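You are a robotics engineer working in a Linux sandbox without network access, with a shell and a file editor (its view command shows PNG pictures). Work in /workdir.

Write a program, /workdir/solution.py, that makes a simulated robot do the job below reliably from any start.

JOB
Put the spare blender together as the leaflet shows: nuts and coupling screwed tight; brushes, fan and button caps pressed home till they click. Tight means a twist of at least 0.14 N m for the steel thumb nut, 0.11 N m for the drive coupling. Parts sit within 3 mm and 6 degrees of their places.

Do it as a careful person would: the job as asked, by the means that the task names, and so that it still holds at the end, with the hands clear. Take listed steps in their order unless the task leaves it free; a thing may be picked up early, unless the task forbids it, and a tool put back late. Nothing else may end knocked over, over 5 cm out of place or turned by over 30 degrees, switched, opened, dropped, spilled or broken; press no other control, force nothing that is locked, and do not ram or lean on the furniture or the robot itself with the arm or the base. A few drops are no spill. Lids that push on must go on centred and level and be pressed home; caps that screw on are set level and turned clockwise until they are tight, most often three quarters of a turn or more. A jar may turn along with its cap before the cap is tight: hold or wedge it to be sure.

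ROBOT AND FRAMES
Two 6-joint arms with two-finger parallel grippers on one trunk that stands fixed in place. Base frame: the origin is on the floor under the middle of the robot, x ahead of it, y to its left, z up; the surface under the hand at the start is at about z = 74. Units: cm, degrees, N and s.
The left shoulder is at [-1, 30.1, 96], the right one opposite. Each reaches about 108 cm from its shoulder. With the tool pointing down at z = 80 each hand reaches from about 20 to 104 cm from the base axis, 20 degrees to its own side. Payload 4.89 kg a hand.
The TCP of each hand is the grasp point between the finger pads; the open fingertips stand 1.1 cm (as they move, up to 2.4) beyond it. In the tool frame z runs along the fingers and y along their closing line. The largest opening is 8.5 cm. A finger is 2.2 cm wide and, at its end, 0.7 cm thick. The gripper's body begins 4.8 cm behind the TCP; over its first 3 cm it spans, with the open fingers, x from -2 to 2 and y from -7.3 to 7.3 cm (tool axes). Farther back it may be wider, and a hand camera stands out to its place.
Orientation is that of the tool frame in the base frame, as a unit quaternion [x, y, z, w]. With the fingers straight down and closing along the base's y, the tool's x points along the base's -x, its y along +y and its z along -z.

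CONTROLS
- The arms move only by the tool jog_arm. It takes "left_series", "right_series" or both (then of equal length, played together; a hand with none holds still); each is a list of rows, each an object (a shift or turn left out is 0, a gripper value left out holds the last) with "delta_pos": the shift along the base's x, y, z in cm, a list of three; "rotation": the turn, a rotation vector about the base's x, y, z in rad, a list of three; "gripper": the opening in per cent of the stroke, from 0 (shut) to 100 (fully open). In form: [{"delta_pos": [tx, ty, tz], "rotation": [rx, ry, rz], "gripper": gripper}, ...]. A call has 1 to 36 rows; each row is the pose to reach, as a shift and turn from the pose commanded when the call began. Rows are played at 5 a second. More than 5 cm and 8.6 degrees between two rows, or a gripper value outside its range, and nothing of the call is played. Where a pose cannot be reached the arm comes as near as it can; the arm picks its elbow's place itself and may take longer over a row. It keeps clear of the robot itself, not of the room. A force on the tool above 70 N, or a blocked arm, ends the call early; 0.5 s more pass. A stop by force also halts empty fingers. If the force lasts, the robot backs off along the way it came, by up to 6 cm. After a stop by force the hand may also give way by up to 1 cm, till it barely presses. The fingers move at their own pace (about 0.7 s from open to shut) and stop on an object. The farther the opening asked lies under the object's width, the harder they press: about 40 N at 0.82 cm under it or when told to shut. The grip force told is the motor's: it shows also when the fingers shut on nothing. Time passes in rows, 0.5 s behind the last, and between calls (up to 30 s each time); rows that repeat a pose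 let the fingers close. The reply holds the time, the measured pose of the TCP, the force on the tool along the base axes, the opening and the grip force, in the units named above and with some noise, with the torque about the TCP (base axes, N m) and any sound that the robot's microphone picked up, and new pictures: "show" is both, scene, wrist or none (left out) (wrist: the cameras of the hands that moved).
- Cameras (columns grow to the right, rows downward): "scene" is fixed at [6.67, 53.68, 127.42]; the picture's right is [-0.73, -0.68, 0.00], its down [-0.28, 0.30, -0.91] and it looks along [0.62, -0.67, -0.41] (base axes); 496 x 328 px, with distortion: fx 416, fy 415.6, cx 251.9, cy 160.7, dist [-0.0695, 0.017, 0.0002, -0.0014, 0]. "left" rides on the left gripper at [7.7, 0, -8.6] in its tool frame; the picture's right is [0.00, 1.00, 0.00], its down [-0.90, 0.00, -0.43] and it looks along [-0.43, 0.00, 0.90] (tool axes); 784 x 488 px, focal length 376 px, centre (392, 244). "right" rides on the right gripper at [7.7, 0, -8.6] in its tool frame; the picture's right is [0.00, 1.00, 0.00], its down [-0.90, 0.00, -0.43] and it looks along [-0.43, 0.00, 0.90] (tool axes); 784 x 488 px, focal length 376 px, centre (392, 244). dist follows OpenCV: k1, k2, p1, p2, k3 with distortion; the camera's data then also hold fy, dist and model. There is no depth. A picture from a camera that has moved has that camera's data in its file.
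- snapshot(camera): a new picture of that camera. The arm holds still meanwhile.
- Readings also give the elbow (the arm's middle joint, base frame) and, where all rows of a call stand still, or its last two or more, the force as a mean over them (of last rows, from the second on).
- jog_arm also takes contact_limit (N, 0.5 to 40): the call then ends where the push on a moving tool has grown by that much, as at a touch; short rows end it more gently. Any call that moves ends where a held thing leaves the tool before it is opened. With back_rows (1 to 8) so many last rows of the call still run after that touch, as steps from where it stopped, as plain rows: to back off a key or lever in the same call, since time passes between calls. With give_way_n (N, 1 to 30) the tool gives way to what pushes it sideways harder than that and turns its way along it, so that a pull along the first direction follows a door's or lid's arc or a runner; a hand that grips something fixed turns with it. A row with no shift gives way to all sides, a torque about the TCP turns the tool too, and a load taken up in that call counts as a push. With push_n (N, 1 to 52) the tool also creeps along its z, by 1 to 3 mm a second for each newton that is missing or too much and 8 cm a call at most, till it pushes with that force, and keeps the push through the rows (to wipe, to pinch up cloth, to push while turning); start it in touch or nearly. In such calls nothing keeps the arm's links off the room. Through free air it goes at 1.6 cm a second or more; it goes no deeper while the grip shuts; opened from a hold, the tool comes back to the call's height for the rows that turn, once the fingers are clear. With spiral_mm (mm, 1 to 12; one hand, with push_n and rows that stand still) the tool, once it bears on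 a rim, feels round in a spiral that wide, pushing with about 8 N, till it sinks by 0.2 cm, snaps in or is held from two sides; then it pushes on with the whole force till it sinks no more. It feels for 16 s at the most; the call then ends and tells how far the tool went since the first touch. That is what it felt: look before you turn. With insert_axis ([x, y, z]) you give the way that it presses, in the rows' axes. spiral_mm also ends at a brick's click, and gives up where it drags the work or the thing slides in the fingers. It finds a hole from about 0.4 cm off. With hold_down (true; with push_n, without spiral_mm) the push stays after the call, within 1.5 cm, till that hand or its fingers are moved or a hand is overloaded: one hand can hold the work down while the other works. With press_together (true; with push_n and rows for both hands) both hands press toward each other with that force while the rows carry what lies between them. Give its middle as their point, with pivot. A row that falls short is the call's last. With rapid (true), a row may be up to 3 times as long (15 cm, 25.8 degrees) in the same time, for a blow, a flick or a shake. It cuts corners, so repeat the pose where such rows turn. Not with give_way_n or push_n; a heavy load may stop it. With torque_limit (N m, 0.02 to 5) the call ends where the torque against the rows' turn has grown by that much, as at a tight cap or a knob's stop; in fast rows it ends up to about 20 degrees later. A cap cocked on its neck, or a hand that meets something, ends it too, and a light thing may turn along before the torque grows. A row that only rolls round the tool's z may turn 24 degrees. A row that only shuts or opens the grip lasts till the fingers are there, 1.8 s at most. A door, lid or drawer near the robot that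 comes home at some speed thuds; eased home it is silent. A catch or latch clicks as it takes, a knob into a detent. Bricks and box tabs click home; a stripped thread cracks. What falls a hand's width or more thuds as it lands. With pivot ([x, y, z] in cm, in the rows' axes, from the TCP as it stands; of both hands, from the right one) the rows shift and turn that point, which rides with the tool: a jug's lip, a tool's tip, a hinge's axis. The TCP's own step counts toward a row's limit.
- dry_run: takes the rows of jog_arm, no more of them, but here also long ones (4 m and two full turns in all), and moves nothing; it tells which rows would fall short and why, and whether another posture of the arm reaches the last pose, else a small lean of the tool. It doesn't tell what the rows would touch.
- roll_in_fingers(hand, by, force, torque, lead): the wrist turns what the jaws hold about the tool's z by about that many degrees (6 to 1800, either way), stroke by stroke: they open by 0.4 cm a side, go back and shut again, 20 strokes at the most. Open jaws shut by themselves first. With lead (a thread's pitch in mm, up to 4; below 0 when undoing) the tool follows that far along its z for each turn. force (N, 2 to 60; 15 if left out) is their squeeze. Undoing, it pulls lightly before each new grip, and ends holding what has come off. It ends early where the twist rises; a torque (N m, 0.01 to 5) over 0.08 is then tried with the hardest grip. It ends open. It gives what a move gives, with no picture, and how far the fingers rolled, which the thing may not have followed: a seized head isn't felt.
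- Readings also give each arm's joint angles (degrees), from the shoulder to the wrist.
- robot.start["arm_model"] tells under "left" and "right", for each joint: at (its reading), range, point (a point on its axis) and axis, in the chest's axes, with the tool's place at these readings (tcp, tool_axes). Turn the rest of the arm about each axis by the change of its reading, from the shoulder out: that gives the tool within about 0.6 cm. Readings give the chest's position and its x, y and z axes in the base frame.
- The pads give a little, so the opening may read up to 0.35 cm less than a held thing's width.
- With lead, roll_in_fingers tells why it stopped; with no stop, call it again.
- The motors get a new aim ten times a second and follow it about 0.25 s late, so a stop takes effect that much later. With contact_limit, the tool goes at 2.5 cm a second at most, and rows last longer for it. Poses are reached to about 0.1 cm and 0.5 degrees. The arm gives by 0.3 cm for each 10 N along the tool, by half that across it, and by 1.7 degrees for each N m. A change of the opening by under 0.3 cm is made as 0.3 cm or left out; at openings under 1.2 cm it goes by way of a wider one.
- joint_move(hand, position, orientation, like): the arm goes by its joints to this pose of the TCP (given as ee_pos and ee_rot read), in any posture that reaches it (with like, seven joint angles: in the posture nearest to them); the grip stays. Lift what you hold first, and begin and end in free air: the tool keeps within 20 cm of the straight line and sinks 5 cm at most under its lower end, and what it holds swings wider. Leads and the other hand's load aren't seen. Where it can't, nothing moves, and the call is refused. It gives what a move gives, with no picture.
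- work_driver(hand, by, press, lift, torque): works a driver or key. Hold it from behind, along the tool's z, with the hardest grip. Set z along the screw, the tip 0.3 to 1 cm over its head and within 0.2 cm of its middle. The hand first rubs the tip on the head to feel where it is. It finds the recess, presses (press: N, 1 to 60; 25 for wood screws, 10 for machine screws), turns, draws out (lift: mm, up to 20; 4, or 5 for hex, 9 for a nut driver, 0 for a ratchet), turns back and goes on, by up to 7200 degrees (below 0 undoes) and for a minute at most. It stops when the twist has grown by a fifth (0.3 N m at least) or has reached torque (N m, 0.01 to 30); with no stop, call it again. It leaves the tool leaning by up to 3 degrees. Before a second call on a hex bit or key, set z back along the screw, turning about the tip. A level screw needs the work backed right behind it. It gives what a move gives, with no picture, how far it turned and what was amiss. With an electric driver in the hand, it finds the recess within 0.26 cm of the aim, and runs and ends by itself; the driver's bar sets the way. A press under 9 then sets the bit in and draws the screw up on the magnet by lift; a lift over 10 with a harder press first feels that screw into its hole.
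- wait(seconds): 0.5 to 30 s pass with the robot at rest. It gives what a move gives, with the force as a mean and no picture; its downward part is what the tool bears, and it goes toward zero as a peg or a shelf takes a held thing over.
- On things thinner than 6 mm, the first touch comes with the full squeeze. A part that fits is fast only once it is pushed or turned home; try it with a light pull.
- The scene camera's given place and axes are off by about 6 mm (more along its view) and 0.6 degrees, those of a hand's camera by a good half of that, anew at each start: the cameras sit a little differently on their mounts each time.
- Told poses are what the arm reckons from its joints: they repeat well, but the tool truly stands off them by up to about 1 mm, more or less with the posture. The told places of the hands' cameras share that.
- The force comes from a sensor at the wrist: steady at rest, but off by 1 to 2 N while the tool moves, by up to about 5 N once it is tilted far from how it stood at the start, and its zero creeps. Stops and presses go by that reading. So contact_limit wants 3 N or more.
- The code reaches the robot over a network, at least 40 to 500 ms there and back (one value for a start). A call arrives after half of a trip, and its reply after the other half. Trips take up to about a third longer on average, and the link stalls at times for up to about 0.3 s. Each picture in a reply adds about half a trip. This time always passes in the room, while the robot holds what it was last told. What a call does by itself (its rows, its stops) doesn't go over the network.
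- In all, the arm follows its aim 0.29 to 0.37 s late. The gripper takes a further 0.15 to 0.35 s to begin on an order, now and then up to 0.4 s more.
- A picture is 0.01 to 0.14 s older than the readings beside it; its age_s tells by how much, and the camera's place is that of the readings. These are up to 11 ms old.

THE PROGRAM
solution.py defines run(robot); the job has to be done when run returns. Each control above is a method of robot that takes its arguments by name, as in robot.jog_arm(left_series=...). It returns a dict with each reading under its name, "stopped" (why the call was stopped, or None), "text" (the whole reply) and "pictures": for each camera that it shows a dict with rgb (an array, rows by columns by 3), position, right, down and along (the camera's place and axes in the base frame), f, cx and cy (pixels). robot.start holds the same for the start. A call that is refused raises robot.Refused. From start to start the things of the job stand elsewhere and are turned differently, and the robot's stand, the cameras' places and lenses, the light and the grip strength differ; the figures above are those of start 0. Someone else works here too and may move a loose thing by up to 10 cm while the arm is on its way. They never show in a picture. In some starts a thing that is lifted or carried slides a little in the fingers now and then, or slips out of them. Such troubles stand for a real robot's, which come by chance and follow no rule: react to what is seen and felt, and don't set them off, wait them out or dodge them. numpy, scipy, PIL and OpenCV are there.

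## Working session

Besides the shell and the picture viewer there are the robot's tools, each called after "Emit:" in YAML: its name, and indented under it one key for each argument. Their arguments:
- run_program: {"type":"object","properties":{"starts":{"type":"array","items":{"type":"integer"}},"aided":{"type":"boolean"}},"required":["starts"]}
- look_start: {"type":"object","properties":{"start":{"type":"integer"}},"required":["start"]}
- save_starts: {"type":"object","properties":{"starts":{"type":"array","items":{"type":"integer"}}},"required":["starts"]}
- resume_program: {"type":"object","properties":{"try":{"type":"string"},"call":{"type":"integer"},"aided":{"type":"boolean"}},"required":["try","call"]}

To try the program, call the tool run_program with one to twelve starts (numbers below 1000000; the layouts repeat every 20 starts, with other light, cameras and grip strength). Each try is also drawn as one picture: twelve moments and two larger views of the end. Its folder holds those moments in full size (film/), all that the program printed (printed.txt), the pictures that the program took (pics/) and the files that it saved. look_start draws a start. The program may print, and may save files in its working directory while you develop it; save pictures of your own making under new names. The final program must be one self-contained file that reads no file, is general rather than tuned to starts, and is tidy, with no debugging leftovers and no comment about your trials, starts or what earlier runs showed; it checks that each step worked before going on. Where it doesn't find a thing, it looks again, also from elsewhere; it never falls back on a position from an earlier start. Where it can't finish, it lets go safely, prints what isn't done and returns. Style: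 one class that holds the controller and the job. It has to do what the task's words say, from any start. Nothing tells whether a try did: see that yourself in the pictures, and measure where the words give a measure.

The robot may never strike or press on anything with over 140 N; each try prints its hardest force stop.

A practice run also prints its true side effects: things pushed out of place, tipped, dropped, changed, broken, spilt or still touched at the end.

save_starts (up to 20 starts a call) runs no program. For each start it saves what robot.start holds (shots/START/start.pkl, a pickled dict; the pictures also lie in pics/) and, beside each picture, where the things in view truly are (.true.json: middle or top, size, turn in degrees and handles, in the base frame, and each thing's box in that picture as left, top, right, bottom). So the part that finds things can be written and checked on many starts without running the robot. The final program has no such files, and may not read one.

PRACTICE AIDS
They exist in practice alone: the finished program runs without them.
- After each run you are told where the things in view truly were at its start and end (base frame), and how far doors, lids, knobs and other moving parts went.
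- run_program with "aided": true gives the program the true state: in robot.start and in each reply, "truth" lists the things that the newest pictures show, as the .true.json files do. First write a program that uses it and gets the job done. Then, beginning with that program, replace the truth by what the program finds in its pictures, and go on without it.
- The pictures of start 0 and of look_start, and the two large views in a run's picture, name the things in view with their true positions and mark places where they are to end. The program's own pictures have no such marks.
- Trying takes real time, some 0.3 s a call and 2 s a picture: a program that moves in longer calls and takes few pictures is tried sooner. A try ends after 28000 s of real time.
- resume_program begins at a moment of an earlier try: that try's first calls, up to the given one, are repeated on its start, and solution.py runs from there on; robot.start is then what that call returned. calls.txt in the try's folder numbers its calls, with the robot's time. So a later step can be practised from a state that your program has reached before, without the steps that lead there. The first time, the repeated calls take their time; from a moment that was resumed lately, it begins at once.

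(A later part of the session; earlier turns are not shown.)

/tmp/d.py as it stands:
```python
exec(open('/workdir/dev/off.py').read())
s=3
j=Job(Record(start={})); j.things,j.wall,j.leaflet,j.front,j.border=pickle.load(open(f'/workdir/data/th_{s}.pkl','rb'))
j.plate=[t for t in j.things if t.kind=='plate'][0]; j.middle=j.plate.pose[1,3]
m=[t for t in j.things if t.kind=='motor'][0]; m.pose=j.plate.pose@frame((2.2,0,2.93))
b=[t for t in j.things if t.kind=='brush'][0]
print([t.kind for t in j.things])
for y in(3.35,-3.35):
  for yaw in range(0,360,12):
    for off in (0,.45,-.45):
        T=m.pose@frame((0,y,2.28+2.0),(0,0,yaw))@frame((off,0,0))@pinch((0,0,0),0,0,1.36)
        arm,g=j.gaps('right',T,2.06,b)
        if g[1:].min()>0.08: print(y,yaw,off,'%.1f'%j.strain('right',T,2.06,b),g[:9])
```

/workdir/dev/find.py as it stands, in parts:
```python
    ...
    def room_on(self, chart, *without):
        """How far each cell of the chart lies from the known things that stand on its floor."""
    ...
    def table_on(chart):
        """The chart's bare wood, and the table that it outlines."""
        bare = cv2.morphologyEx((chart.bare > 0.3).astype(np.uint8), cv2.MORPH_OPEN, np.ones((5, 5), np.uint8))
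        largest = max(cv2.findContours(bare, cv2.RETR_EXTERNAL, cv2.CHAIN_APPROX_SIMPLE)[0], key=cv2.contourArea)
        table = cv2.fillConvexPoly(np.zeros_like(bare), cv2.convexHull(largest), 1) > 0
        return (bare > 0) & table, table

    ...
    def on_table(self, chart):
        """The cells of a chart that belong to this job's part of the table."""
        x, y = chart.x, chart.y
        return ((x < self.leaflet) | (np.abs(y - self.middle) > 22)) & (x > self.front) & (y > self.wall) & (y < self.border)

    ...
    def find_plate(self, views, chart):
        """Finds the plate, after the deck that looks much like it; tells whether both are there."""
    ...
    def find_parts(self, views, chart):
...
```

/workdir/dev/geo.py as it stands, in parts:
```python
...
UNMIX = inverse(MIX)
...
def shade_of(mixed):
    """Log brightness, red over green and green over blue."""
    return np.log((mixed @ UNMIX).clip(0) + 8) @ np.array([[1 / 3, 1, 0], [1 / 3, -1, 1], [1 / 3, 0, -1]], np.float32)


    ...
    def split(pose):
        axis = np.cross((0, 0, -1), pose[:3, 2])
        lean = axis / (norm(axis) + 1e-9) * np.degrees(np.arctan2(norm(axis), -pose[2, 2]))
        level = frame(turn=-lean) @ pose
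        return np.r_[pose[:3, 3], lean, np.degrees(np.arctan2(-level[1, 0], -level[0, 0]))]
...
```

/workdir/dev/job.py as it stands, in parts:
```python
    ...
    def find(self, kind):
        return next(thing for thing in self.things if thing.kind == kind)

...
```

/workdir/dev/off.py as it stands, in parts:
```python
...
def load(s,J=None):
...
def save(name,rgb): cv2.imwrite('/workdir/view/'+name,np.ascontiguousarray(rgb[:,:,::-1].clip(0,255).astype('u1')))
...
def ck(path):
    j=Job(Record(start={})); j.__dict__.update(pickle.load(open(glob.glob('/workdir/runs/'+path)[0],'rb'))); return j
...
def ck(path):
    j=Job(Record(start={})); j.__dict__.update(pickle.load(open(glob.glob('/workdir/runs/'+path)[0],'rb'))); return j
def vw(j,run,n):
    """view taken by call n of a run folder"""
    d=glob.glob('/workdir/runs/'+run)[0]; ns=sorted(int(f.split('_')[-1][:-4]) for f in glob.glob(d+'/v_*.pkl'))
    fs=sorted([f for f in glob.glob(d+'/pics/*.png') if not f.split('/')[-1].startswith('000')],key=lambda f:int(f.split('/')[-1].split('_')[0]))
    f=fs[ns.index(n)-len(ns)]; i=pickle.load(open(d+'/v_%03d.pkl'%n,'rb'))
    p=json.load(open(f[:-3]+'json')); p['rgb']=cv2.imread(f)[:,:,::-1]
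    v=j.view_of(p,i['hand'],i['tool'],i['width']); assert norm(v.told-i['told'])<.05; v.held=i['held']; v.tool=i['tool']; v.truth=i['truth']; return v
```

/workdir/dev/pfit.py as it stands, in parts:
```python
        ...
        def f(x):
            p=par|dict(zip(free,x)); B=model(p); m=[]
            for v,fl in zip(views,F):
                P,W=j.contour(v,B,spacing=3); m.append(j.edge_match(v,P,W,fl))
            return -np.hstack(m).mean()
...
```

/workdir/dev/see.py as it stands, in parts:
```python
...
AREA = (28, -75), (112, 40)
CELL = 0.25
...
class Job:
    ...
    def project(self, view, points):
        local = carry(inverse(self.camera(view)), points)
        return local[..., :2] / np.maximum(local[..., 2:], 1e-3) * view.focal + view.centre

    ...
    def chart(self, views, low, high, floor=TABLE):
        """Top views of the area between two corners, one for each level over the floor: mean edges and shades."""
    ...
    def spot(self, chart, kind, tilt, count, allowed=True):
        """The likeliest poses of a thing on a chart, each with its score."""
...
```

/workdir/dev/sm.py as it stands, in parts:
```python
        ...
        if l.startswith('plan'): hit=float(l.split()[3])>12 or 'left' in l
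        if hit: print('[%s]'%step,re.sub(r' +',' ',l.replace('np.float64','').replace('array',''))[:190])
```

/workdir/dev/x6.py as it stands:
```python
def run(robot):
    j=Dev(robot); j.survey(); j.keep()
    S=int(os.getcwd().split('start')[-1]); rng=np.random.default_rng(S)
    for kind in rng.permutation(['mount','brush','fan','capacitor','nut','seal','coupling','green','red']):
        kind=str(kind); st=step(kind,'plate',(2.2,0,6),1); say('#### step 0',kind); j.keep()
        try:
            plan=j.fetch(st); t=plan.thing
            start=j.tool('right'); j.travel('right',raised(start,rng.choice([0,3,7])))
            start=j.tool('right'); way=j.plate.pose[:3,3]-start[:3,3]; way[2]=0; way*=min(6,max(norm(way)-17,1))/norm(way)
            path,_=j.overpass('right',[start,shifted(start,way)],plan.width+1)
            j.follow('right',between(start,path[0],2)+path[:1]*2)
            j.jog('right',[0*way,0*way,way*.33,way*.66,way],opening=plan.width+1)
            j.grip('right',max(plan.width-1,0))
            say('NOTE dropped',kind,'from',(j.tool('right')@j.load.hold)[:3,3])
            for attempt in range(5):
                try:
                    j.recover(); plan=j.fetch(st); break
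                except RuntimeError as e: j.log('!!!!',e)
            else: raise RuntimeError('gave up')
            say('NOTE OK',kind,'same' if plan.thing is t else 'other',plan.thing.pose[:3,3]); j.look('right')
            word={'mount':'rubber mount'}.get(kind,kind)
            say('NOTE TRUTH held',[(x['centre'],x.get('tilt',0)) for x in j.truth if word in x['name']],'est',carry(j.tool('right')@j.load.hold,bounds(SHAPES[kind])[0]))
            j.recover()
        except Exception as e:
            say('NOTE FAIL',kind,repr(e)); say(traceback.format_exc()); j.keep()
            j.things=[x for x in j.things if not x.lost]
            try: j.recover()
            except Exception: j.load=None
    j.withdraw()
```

```bash
cd /workdir; for d in runs/022_*; do echo "== $d"; grep -h '^####\|^NOTE\|^!!!!\|^search\|^plan.*relay' $d/log.txt | grep -v 'NOTE via\|NOTE TRUTH' | sed 's/np.float64//g; s/array//g; s/  */ /g; s/tool z.*#/#/; s/#### step 0/@@/; s/NOTE dropped [a-z]* from/drop/; s/plan [a-z]* /plan /; s/^search [a-z]* /search /; s/ t [0-9]*$//' | cut -c1-150 | tr '\n' '|' | sed 's/@@/\n@@/g'; echo; done | cut -c1-700
```

```text
== runs/022_start33

@@ mount|drop [53.53 -9.99 76.48]|search False None [((0.78), ([49.02, -7.96, 74.68]), (1.0)), ((0.79), ([49.04, -7.97, 74.7 ]), (1.0)), ((0.45), ([63.33, -1.85, 74.68]), (-0.0))]|NOTE OK mount same [49.05 -7.94 73.94]|
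@@ coupling|drop [ 55.83 -27.76 79.41]|search False None [((0.8), ([ 52.98, -30.16, 74.75]), (1.0)), ((0.8), ([ 52.98, -30.16, 74.75]), (1.0)), ((0.8), ([ 52.98, -30.16, 74.75]), (1.0))]|NOTE OK coupling same [ 53. -30.13 73.93]|
@@ red|drop [ 52.03 -17.25 83.54]|NOTE OK red same [ 51.05 -17.32 73.99]|
@@ brush|plan right 12.63 relay [68.63 -2.93 75.22] #178|drop [68.78 -3.98 83.83]|!!!! the brush is not where it was #230|search False None [((0.61), ([65.15, -0.64, 74.65]), (-0.0)), ((0.61), ([65.15, -0.64, 74.65]), (0.0)), ((0.61), ([65.15, -0.63, 74.65]), (-0.0))]|plan right 41.34 relay [52.69 -6.5 74.68] #238|plan right 13.68 relay [68.67 -2.89 75.23] #263|NOTE OK brush other [68.75 -2.92 74.41]|
@@ nut|drop [ 61.95 -28.22 83.44]|NOTE OK nut same [ 61.37 -29.12 74.01]|
@@ capacitor|drop [71.16 4.28 79.55]|search False None [((0.75), ([73.15, 11.8 , 74.9 ]), (0.0)), ((0.72), ([73.15, 11.82, 74.86]), (0.0)), ((0.72), ([73.15, 11.83, 74.86]), (0.0))]|plan right 46.67 relay [70.41 9.38 74.79] #374|plan right 7.00 relay [69.29 10.5 74. ] #393|NOTE OK capacitor same [69.09 10.62 73.89]|
@@ seal|drop [71.82 13.12 80.52]|search False None [((0.66), ([73.18, 24.33, 74.45]), (1.0))]|plan right 11.49 relay [69.8 19.5 74. ] #474|!!!! the fingers met something over the seal #483|search False None [((0.69), ([73.22, 24.3 , 74.45]), (1.0))]|plan right 11.50 relay [69.8 19.5 74. ] #493|!!!! the fingers met something over the seal #500|search False None [((0.69), ([73.22, 24.27, 74.45]), (1.0))]|plan right 11.49 relay [69.8 19.5 74. ] #510|!!!! the fingers met something over the seal #517|search False None [((0.7), ([73.21, 24.25, 74.46]), (1.0))]|plan right 11.49 relay [69.8 19.5 74. ] #527|!!!! the fingers met something over the seal #534|search False None [((0.7), ([73.21, 24.26, 7
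@@ fan|drop [ 82.1 -19.55 76.52]|NOTE OK fan same [ 83.34 -19.53 74.02]|
@@ green|drop [ 48.34 -21.87 83.5 ]|search False None [((0.78), ([ 39.44, -23.41, 74.69]), (-1.0)), ((0.78), ([ 39.43, -23.41, 74.69]), (-1.0)), ((0.78), ([ 39.43, -23.41, 74.69]), (-1.0|!!!! no hand can get at the green #619|!!!! no hand can get at the green #619|!!!! no hand can get at the green #619|!!!! no hand can get at the green #619|!!!! no hand can get at the green #619|NOTE FAIL green RuntimeError('gave up')|
== runs/022_start34

@@ red|search False None []|search False plate []|search True None [((0.17), ([ 84.16, -38.79, 74.65]), (-1.0))]|search True plate []|search True block []|NOTE FAIL red RuntimeError('the blue is not to be seen')|
@@ seal|drop [58.31 -1.3 77.67]|search False None [((0.79), ([58.05, 4.56, 74.46]), (1.0))]|NOTE OK seal same [58.01 4.53 74.18]|
@@ fan|drop [ 60.83 -36.01 79.71]|!!!! the fan is not where it was #148|search False None [((0.69), ([ 62.01, -38.32, 74.69]), (1.0))]|NOTE OK fan same [ 61.98 -38.34 74.23]|
@@ mount|drop [ 43.69 -14.84 76.6 ]|search False None [((0.76), ([ 41.63, -15.22, 74.75]), (1.0)), ((0.76), ([ 41.63, -15.23, 74.71]), (1.0)), ((0.49), ([ 34.32, -21.99, 74.77]), (0.0))]|NOTE OK mount other [ 34.23 -21.99 74.12]|
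@@ brush|plan right 11.80 relay [58.84 -7.88 75.24] #218|drop [58.71 -8.76 84.05]|NOTE OK brush same [58.74 -7.78 74.61]|
@@ green|drop [ 52.5 -43.04 77.09]|search False None [((0.81), ([ 50.82, -48.8 , 74.65]), (1.0)), ((0.81), ([ 50.82, -48.8 , 74.65]), (1.0)), ((0.81), ([ 50.81, -48.78, 74.69]), (1.0))]|NOTE OK green same [ 50.81 -48.8 74.18]|
@@ capacitor|drop [71.38 11.4 85.56]|search False None [((0.67), ([82.15, 17.62, 74.8 ]), (0.0)), ((0.67), ([82.12, 17.63, 74.92]), (0.0)), ((0.67), ([82.12, 17.63, 74.93]), (0.0))]|plan left 54.68 relay [ 80.37 -24.75 74.79] #361|plan right 12.69 relay [46.79 -9.75 74. ] #386|NOTE OK capacitor same [46.82 -9.63 74.03]|
@@ coupling|drop [ 73.2 -31.5 79.61]|NOTE OK coupling same [ 75.14 -32.67 74.15]|
@@ nut|drop [ 70.25 -17.5 83.65]|NOTE OK nut same [ 71.24 -17.19 74.18]|
== runs/022_start35

@@ coupling|drop [ 77.49 -22.53 79.5 ]|plan right 40.45 relay [ 84.22 -21.02 75.49] #72|!!!! the coupling is not in the fingers #80|plan right 40.46 relay [ 84.22 -21.02 75.49] #81|!!!! the coupling is not where it was #83|search False None [((0.73), ([ 74.13, -22.29, 74.7 ]), (1.0)), ((0.73), ([ 74.13, -22.29, 74.7 ]), (-1.0)), ((0.73), ([ 74.13, -22.29, 74.72]), (1.0))|NOTE OK coupling same [ 74.13 -22.27 74.05]|
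@@ brush|plan right 11.83 relay [63.73 -2.87 75.23] #105|plan right 11.84 relay [63.73 -2.87 75.23] #109|NOTE FAIL brush RuntimeError('the brush is not where it was')|
@@ capacitor|drop [74.63 -8.43 76.55]|NOTE OK capacitor same [75.45 -7.8 74.06]|NOTE FAIL capacitor RuntimeError('the right hand was stopped on its way')|
@@ nut|search False None [((0.64), ([74.6 , -2.22, 74.79]), (0.0)), ((0.62), ([74.61, -2.19, 74.88]), (0.0)), ((0.39), ([72.32, -3.25, 75.58]), (-1.0))]|drop [ 77.47 -27.41 79.62]|NOTE OK nut same [ 79.63 -29.08 74.04]|
@@ green|drop [ 60.15 -33.51 79.53]|search False None [((0.82), ([ 58.65, -39.4 , 74.61]), (1.0)), ((0.82), ([ 58.65, -39.4 , 74.62]), (1.0)), ((0.82), ([ 58.65, -39.4 , 74.6 ]), (1.0))]|NOTE OK green same [ 58.67 -39.41 74. ]|
@@ seal|drop [53.91 -3.26 76.53]|search False None [((0.82), ([51.96, -0.59, 74.46]), (1.0))]|NOTE OK seal same [51.96 -0.57 74.1 ]|
@@ mount|drop [ 52.42 -13.7 83.62]|NOTE OK mount same [ 51.46 -13.46 74.02]|
@@ fan|drop [ 70.87 -32.4 76.55]|!!!! the fan is not where it was #379|search False None [((0.7), ([ 70.79, -34.75, 74.7 ]), (1.0))]|NOTE OK fan same [ 70.78 -34.73 74.1 ]|
@@ red|plan right 6.73 relay [ 46.27 -38.5 74. ] #407|drop [ 50.16 -33.89 83.47]|search False None [((0.78), ([ 50.56, -36.76, 74.71]), (-1.0)), ((0.78), ([ 50.57, -36.76, 74.71]), (1.0)), ((0.78), ([ 50.56, -36.76, 74.71]), (-1.0)|!!!! no hand can get at the red #459|!!!! no hand can get at the red #459|!!!! no hand can get at the red #459|!!!! no hand can get at the red #459|!!!! no hand can get at the red #459|NOTE FAIL red RuntimeError('gave up')|
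== runs/022_start36

@@ red|drop [ 58.59 -35.69 79.47]|search False None [((0.75), ([ 55.27, -42.76, 74.99]), (0.0)), ((0.75), ([ 55.29, -42.79, 74.95]), (0.0)), ((0.75), ([ 55.29, -42.79, 74.95]), (0.0))]|plan left 17.91 relay [ 40.02 -20.25 74. ] #68|!!!! the left hand fell short #72|plan left 17.91 relay [ 40.02 -20.25 74. ] #72|!!!! the left hand fell short #75|plan left 17.91 relay [ 40.02 -20.25 74. ] #75|!!!! the left hand fell short #78|plan left 17.91 relay [ 40.02 -20.25 74. ] #78|!!!! the left hand fell short #81|plan left 17.91 relay [ 40.02 -20.25 74. ] #81|!!!! the left hand fell short #84|NOTE FAIL red RuntimeError('gave up')|
@@ mount|NOTE FAIL mount RuntimeError('the left hand fell short')|
@@ green|plan right 6.06 relay [ 53.02 -30.25 74. ] #85|NOTE FAIL green RuntimeError('the left hand fell short')|
@@ nut|NOTE FAIL nut RuntimeError('the left hand fell short')|
@@ brush|plan right 14.10 relay [63.68 -2.93 75.22] #87|NOTE FAIL brush RuntimeError('the left hand fell short')|
@@ seal|NOTE FAIL seal RuntimeError('the left hand fell short')|
@@ fan|NOTE FAIL fan RuntimeError('the left hand fell short')|
@@ capacitor|NOTE FAIL capacitor RuntimeError('the left hand fell short')|
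@@ coupling|plan right 6.03 relay [ 50.49 -29.25 74. ] #91|NOTE FAIL coupling RuntimeError('the left hand fell short')|
== runs/022_start37

@@ coupling|plan right 6.71 relay [ 58.99 -27. 74. ] #42|drop [ 59.92 -26.38 83.51]|NOTE OK coupling same [ 58.96 -27.06 73.98]|
@@ red|drop [ 69.75 -30.68 79.52]|!!!! the red is not where it was #134|search False None [((0.77), ([ 67.4 , -27.07, 74.67]), (-1.0)), ((0.77), ([ 67.4 , -27.07, 74.68]), (-1.0)), ((0.77), ([ 67.4 , -27.07, 74.68]), (-1.0|!!!! no hand can get at the red #142|!!!! no hand can get at the red #142|!!!! no hand can get at the red #142|!!!! no hand can get at the red #142|NOTE FAIL red RuntimeError('gave up')|
@@ mount|drop [67.12 -3.01 83.52]|NOTE OK mount same [66.7 -2.11 74.05]|
@@ brush|plan right 12.56 relay [73.69 -2.81 75.23] #182|drop [73.71 -3.75 84. ]|NOTE OK brush same [73.82 -2.8 74.48]|
@@ capacitor|drop [65.48 4.22 76.53]|search False None [((0.71), ([63.23, 9.87, 75.58]), (1.0)), ((0.71), ([63.26, 9.83, 75.61]), (1.0)), ((0.43), ([81.99, 0.49, 74.75]), (0.0))]|NOTE OK capacitor same [63.28 9.88 73.94]|
@@ seal|drop [62.56 13.75 76.57]|search False None [((0.85), ([60.47, 19.2 , 74.4 ]), (1.0))]|NOTE OK seal same [60.41 19.33 73.99]|
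@@ green|drop [ 66.51 -34.35 76.53]|search False None [((0.71), ([ 64.65, -38.76, 75.03]), (0.0)), ((0.72), ([ 64.66, -38.8 , 74.92]), (0.0)), ((0.72), ([ 64.62, -38.8 , 74.98]), (-0.0))|plan right 41.80 relay [ 65.93 -36. 75.02] #378|plan right 9.12 relay [ 66.52 -36. 74. ] #397|NOTE OK green same [ 66.35 -35.87 74.09]|
@@ nut|drop [ 57.03 -17.8 76.49]|search False None [((0.7), ([ 53.7 , -17.93, 74.96]), (1.0)), ((0.7), ([ 53.7 , -17.93, 74.96]), (1.0)), ((0.71), ([ 53.69, -17.92, 75. ]), (1.0))]|NOTE OK nut same [ 53.7 -17.91 74.01]|
@@ fan|drop [ 79.99 -31.78 79.54]|NOTE OK fan same [ 80.45 -32.63 74.05]|
== runs/022_start38

@@ seal|drop [69.79 -0.98 76.5 ]|search False None [((0.83), ([70.95, 2.71, 74.45]), (1.0))]|!!!! the seal is not where it was #77|search False None [((0.84), ([67.46, 9.61, 74.44]), (1.0))]|NOTE OK seal same [67.51 9.67 74.04]|
@@ mount|drop [49.93 -3.3 79.57]|search False None [((0.76), ([43.27, 1.94, 74.68]), (1.0)), ((0.76), ([43.28, 1.95, 74.66]), (1.0)), ((0.51), ([ 47.47, -14.37, 74.76]), (-0.0))]|NOTE OK mount same [43.3 1.96 73.95]|
@@ coupling|drop [ 47.62 -21.56 83.47]|NOTE OK coupling same [ 45.64 -21.33 74. ]|
@@ brush|plan right 11.89 relay [63.64 -2.9 75.23] #192|drop [63.61 -3.97 83.98]|NOTE OK brush same [63.73 -2.93 74.5 ]|
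@@ fan|drop [ 79.1 -15.43 79.56]|!!!! the fan is not where it was #287|search False None [((0.72), ([ 81.23, -15.71, 74.69]), (1.0)), ((0.11), ([85.73, -1.4 , 74.68]), (1.0))]|NOTE OK fan same [ 81.2 -15.72 74.07]|
@@ red|drop [ 57.52 -32.06 83.49]|plan right 9.29 relay [ 60.02 -35.25 74. ] #337|NOTE OK red same [ 60.01 -35.38 73.98]|
@@ green|drop [ 57.1 -26.87 79.44]|!!!! the green is not where it was #395|search False None [((0.71), ([ 59.43, -27.52, 75.11]), (-0.0)), ((0.71), ([ 59.43, -27.52, 75.11]), (-0.0)), ((0.71), ([ 59.41, -27.52, 75.04]), (-0.0|plan right 41.70 relay [ 52.43 -30.25 75.02] #403|plan right 41.97 relay [ 52.43 -30.25 75.02] #407|plan right 9.04 relay [ 52.02 -30.25 74. ] #420|NOTE OK green same [ 52.12 -30.37 74.17]|
@@ capacitor|drop [72.92 -7.7 83.64]|!!!! the capacitor is not where it was #482|search False None [((0.74), ([73.68, -8.18, 74.7 ]), (-0.0)), ((0.74), ([73.7 , -8.15, 74.75]), (0.0)), ((0.75), ([73.75, -8.15, 74.67]), (-0.0))]|plan right 42.80 relay [72.91 -0.37 74.79] #490|plan right 9.50 relay [71.79 0.75 74. ] #510|NOTE OK capacitor same [71.65 0.62 74.08]|
@@ nut|drop [ 77.72 -22.5 79.46]|!!!! the nut is not where it was #564|search False None [((0.66), ([ 80.61, -23.15, 74.99]), (0.0)), ((0.62), ([ 80.61, -23.13, 74.97]), (0.0)), ((0.66), ([ 80.59, -23.15, 75. ]), (-0.0))]|plan right 7.14 relay [ 51.03 -38.25 74. ] #572|NOTE OK nut other [ 50.95 -38.09 73.98]|
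```

```bash
cd /workdir; head -18 runs/022_start34/log.txt | cut -c1-150; awk '/step 0 red/,/step 0 mount/' runs/022_start36/log.txt | cut -c1-250 | sed -n 14,36p; awk '/step 0 capacitor/,/step 0 nut/' runs/022_start35/log.txt | cut -c1-250 | grep -v '^seen\|^held\|File\|^    ' | tail -9; cat > /tmp/a.py <<'EOF'
exec(open('/workdir/dev/off.py').read())
j=ck('022_start34/ck_42.pkl')
import glob
ns=sorted(int(f.split('_')[-1][:-4]) for f in glob.glob('/workdir/runs/022_start34/v_*.pkl'))
T=[(vw(j,'022_start34',n).mixed@UNMIX) for n in (ns[5],ns[6],ns[7],ns[8])]
save('m.jpg',np.vstack([np.hstack(T[:2]),np.hstack(T[2:])]))
EOF
python3 /tmp/a.py
```

```text
calib [ 59.08 -22.01  74.14] [ 0.01 -0.14 -0.14] [ 0.3   0.22  0.06  0.02 -0.02  0.19  0.3  -0.08  0.13  0.22  0.09 -0.04] 0.77 5
left [-0.   -0.   -0.   -0.    0.    0.    0.15  0.09 -0.09  0.18  0.42  0.04] 0.75
   housing [('0.70', (71.9, 4.4)), ('0.27', (76.0, -11.3))]
   motor [('0.56', (50.9, -37.8)), ('0.19', (79.4, -14.7))]
   block [('0.63', (58.9, -5.5)), ('0.35', (76.4, -14.2))]
   board [('0.56', (77.3, -14.4)), ('0.24', (62.2, -50.6))]
   fan [('0.58', (61.0, -37.0)), ('0.34', (96.4, -47.5))]
   coupling [('0.67', (75.7, -33.2)), ('0.12', (71.2, -17.3))]
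   seal [('0.66', (58.2, 4.8)), ('0.35', (83.6, -45.3))]
   green [('0.74', (50.8, -48.8))]
   blue []
   yellow [('0.73', (37.7, -34.3)), ('0.27', (46.4, -1.4))]
   red [('0.73', (74.0, -38.7))]
   mount [('0.71', (40.1, -13.1)), ('0.67', (34.2, -21.9)), ('0.66', (56.3, 11.4)), ('0.64', (60.0, 9.6))]
   nut [('0.58', (71.3, -17.2)), ('0.58', (55.8, -51.2)), ('0.29', (73.5, 16.8))]
   capacitor [('0.59', (73.4, 17.1)), ('0.25', (83.5, -37.2))]
   brush [('0.48', (54.8, -7.8)), ('0.46', (46.4, 0.9)), ('0.32', (52.2, -4.3))]
== checkpoint 42 t 60.1 cpu 17
stances red [(0.58, 0.41, 0.63, -1, -66), (0.75, 0.69, 0.82, 0, 176), (0.75, 0.69, 0.82, 0, 176), (0.74, 0.66, 0.82, 0, 175), (0.74, 0.65, 0.82, 0, -3), (0.74, 0.65, 0.82, 0, -3)]
search red False None [(np.float64(0.75), array([ 55.27, -42.76,  74.99]), np.float64(0.0)), (np.float64(0.75), array([ 55.29, -42.79,  74.95]), np.float64(0.0)), (np.float64(0.75), array([ 55.29, -42.79,  74.95]), np.float64(0.0))]
   TRUTH []
plan red left 17.91 relay [ 40.02 -20.25  74.  ] tool z [ 0.71 -0.05 -0.71] x [-0.47 -0.53  0.71] #68 t 125
seen red [ 55.71 -43.06  74.94] [-0.16 -0.22 -0.01] [0.   0.01 0.03] match 0.61 paint 0.65 spread [0.25 0.97 0.7 ]
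   #72 jog_arm left hand out of reach, approached as far as the arm can: row 8 (row 8: the arm would meet the other arm; short by 0.3 cm and 7.0 degrees)
!!!! the left hand fell short #72 t 148
plan red left 17.91 relay [ 40.02 -20.25  74.  ] tool z [ 0.71 -0.05 -0.71] x [-0.47 -0.53  0.71] #72 t 148
seen red [ 55.7  -43.02  74.93] [-0.17 -0.18 -0.02] [0.   0.01 0.33] match 0.64 paint 0.67 spread [0.26 0.94 0.68]
   #75 jog_arm left hand out of reach, approached as far as the arm can: row 8 (row 8: the arm would meet the other arm; short by 0.3 cm and 7.0 degrees)
!!!! the left hand fell short #75 t 156
plan red left 17.91 relay [ 40.02 -20.25  74.  ] tool z [ 0.71 -0.05 -0.71] x [-0.47 -0.53  0.71] #75 t 156
seen red [ 55.68 -43.03  74.93] [-0.19 -0.19 -0.02] [0.   0.01 0.12] match 0.64 paint 0.68 spread [0.26 0.97 0.7 ]
   #78 jog_arm left hand out of reach, approached as far as the arm can: row 7 (row 7: the arm would meet the other arm; short by 0.1 cm and 3.0 degrees)
!!!! the left hand fell short #78 t 164
plan red left 17.91 relay [ 40.02 -20.25  74.  ] tool z [ 0.71 -0.05 -0.71] x [-0.47 -0.53  0.71] #78 t 164
seen red [ 55.7  -43.05  74.92] [-0.18 -0.21 -0.03] [ 0.    0.01 -0.15] match 0.64 paint 0.68 spread [0.26 0.94 0.69]
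   #81 jog_arm left hand out of reach, approached as far as the arm can: row 7 (row 7: the arm would meet the other arm; short by 0.1 cm and 3.0 degrees)
!!!! the left hand fell short #81 t 172
plan red left 17.91 relay [ 40.02 -20.25  74.  ] tool z [ 0.71 -0.05 -0.71] x [-0.47 -0.53  0.71] #81 t 172
seen red [ 55.72 -43.06  74.93] [-0.15 -0.23 -0.02] [0.   0.01 0.25] match 0.63 paint 0.65 spread [0.26 0.95 0.7 ]
   #84 jog_arm left hand out of reach, approached as far as the arm can: row 7 (row 7: the arm would meet the other arm; short by 0.1 cm and 3.0 degrees)
!!!! the left hand fell short #84 t 181
NOTE OK capacitor same [75.45 -7.8  74.06]
NOTE TRUTH held [([75.4, -7.8, 78.0], 0)] est [75.48 -7.8  78.1 ]
   #176 jog_arm stopped in row 9: the held thing left the tool
NOTE FAIL capacitor RuntimeError('the right hand was stopped on its way')
Traceback (most recent call last):
RuntimeError: the right hand was stopped on its way

== checkpoint 176 t 342.0 cpu 44
#### step 0 nut
```

View /workdir/view/m.jpg

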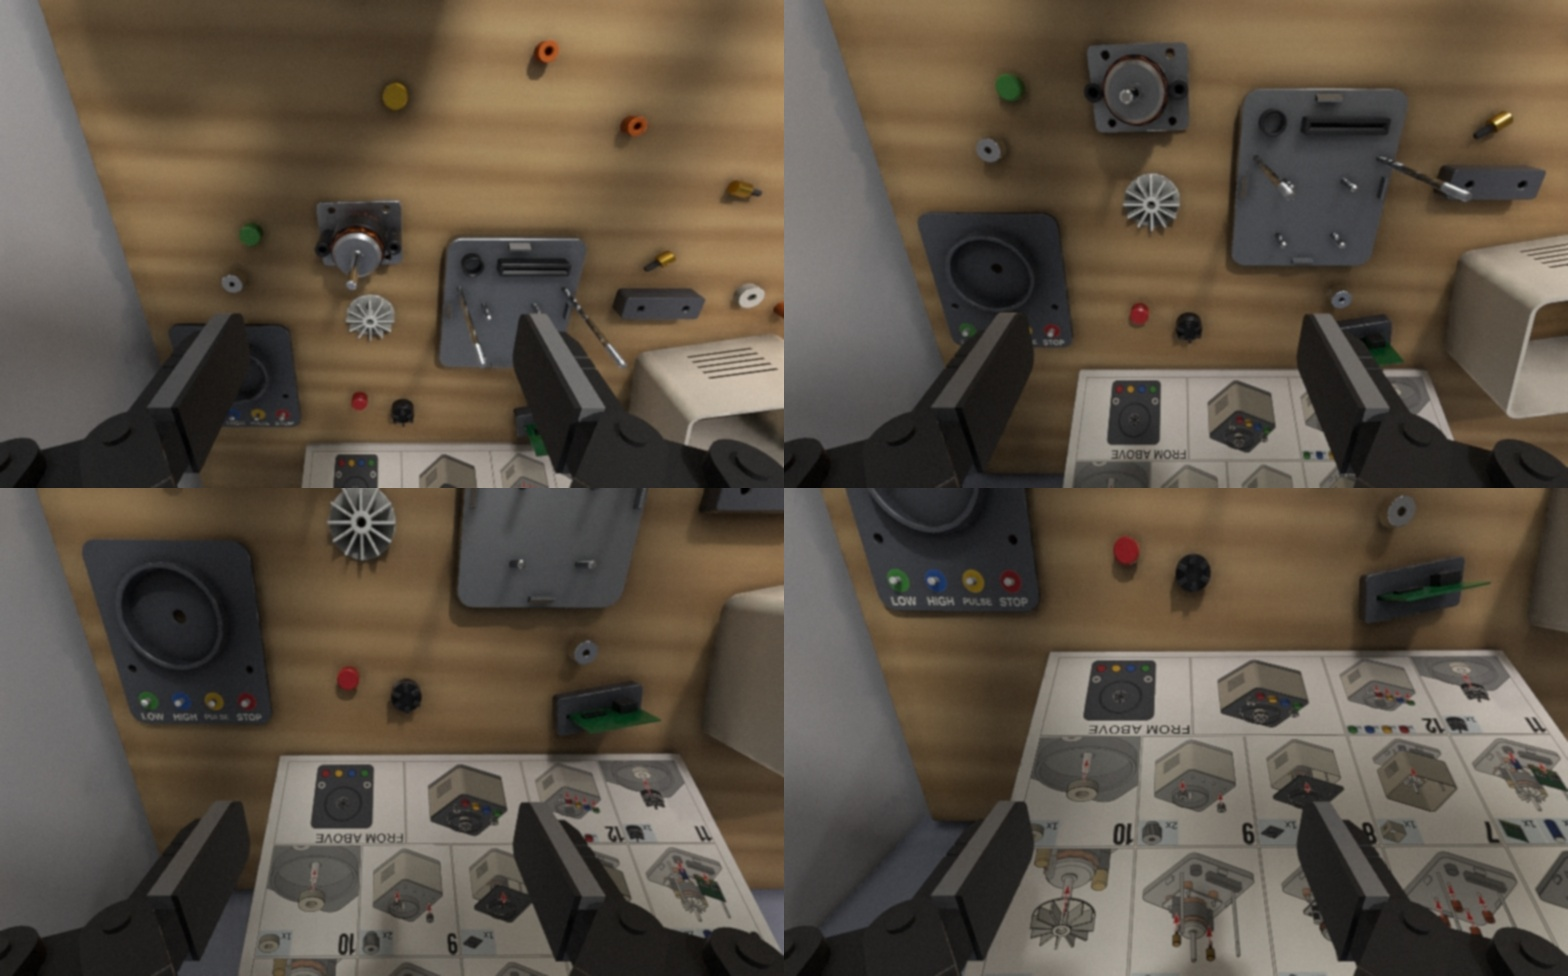

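```bash
cd /workdir; cat > /tmp/a.py <<'EOF'
exec(open('/workdir/dev/off.py').read())
Job.log=lambda *a:None
j,vs,truth=load(14); ch=j.chart(vs,*AREA); j.find_plate(vs,ch); j.find_parts(vs,ch); P=j.find('blue').pose; print(P[:3,3],j.wall,j.border,j.front,j.leaflet)
j=ck('022_start34/ck_42.pkl'); print(j.wall,j.border,j.front,j.leaflet,j.wood)
ns=sorted(int(f.split('_')[-1][:-4]) for f in glob.glob('/workdir/runs/022_start34/v_*.pkl'))[:15]
vs=[vw(j,'022_start34',n) for n in ns]; T=[]
for v in vs:
    u=j.project(v,P[:3,3]+(0,0,.6)).astype(int)
    if 40<u[0]<744 and 40<u[1]<448: T.append(cv2.resize((v.mixed@UNMIX)[u[1]-40:u[1]+40,u[0]-40:u[0]+40],None,fx=2,fy=2)); print(v.hand,shade_of(v.mixed[u[1],u[0]])-j.wood[v.hand])
save('m.jpg',np.hstack(T))
j.things=[t for t in j.things if t.kind!='blue']
ch=j.chart(vs,*AREA); c=tuple(((P[:2,3]-ch.low)/CELL).astype(int)); print(j.table_on(ch)[1][c],j.on_table(ch)[c],j.room_on(ch)[c],[(s,p[:2,3]) for s,p in j.spot(ch,'blue',0,2)])
EOF
python3 /tmp/a.py
```

```text
[ 29.65 -37.84  74.  ] -63.0 20.14257922737862 28.0 82.75
-63.75 20.478229385170607 31.0 83.25 {'right': array([4.46, 0.21, 0.33], dtype=float32), 'left': array([4.44, 0.2 , 0.34], dtype=float32)}Traceback (most recent call last):
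  File "/tmp/a.py", line 10, in <module>
    save('m.jpg',np.hstack(T))
                 ~~~~~~~~~^^^
    return _nx.concatenate(arrs, 1, dtype=dtype, casting=casting)
           ~~~~~~~~~~~~~~~^^^^^^^^^^^^^^^^^^^^^^^^^^^^^^^^^^^^^^^
ValueError: need at least one array to concatenate
```

View /workdir/view/m.jpg

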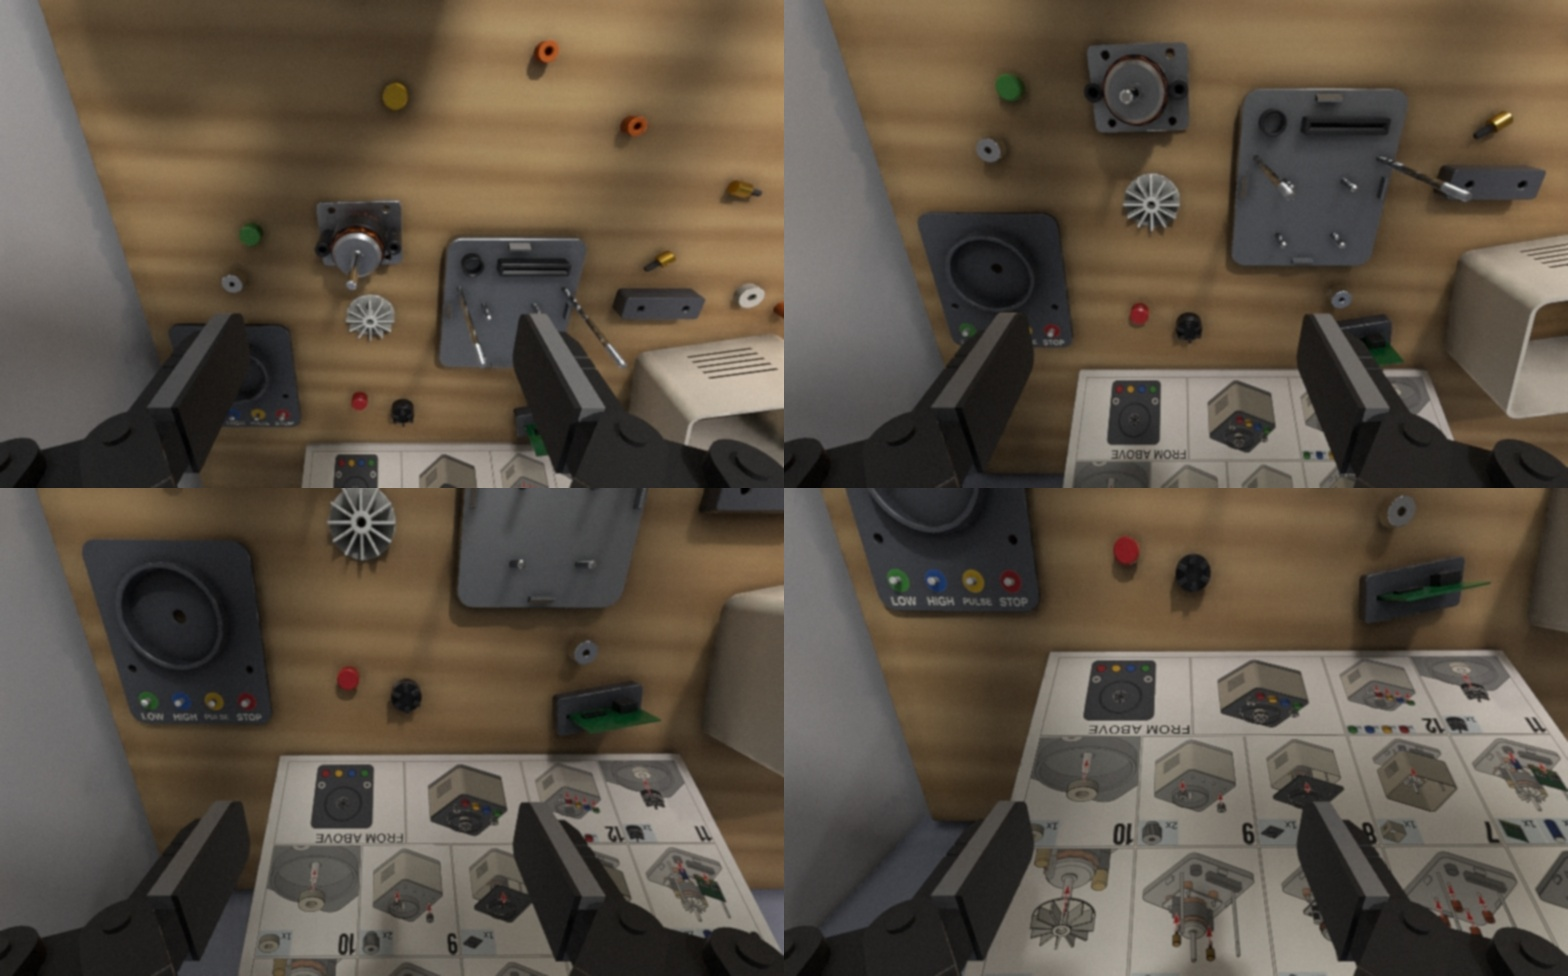

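```bash
cd /workdir; wc -l dev/*.py; cat dev/mk.sh
```

```text
   376 dev/core.py
   376 dev/core_old.py
    52 dev/devtail.py
    35 dev/e1.py
    15 dev/e2.py
   135 dev/find.py
    18 dev/g1.py
   336 dev/geo.py
   462 dev/job.py
   277 dev/job_old.py
    29 dev/kin.py
    36 dev/lib0.py
    22 dev/m1.py
    10 dev/m2.py
    17 dev/m3.py
    18 dev/m4.py
    25 dev/m5.py
    15 dev/mont.py
    13 dev/montage.py
   247 dev/move.py
    42 dev/off.py
    30 dev/ortho.py
    23 dev/pfit.py
    15 dev/pr.py
   286 dev/see.py
    14 dev/sm.py
    65 dev/tail0.py
   146 dev/vis.py
     4 dev/x1.py
    44 dev/x2.py
    25 dev/x3.py
     8 dev/x4.py
     8 dev/x5.py
    29 dev/x6.py
     4 dev/xlib.py
  3257 total
#!/bin/bash
# mk.sh experiment.py : builds solution.py from the dev files and an experiment
cd /workdir/dev; cat $(cat ORDER) devtail.py $1 > ../solution.py; python3 -m py_compile ../solution.py; rm -rf ../__pycache__
```

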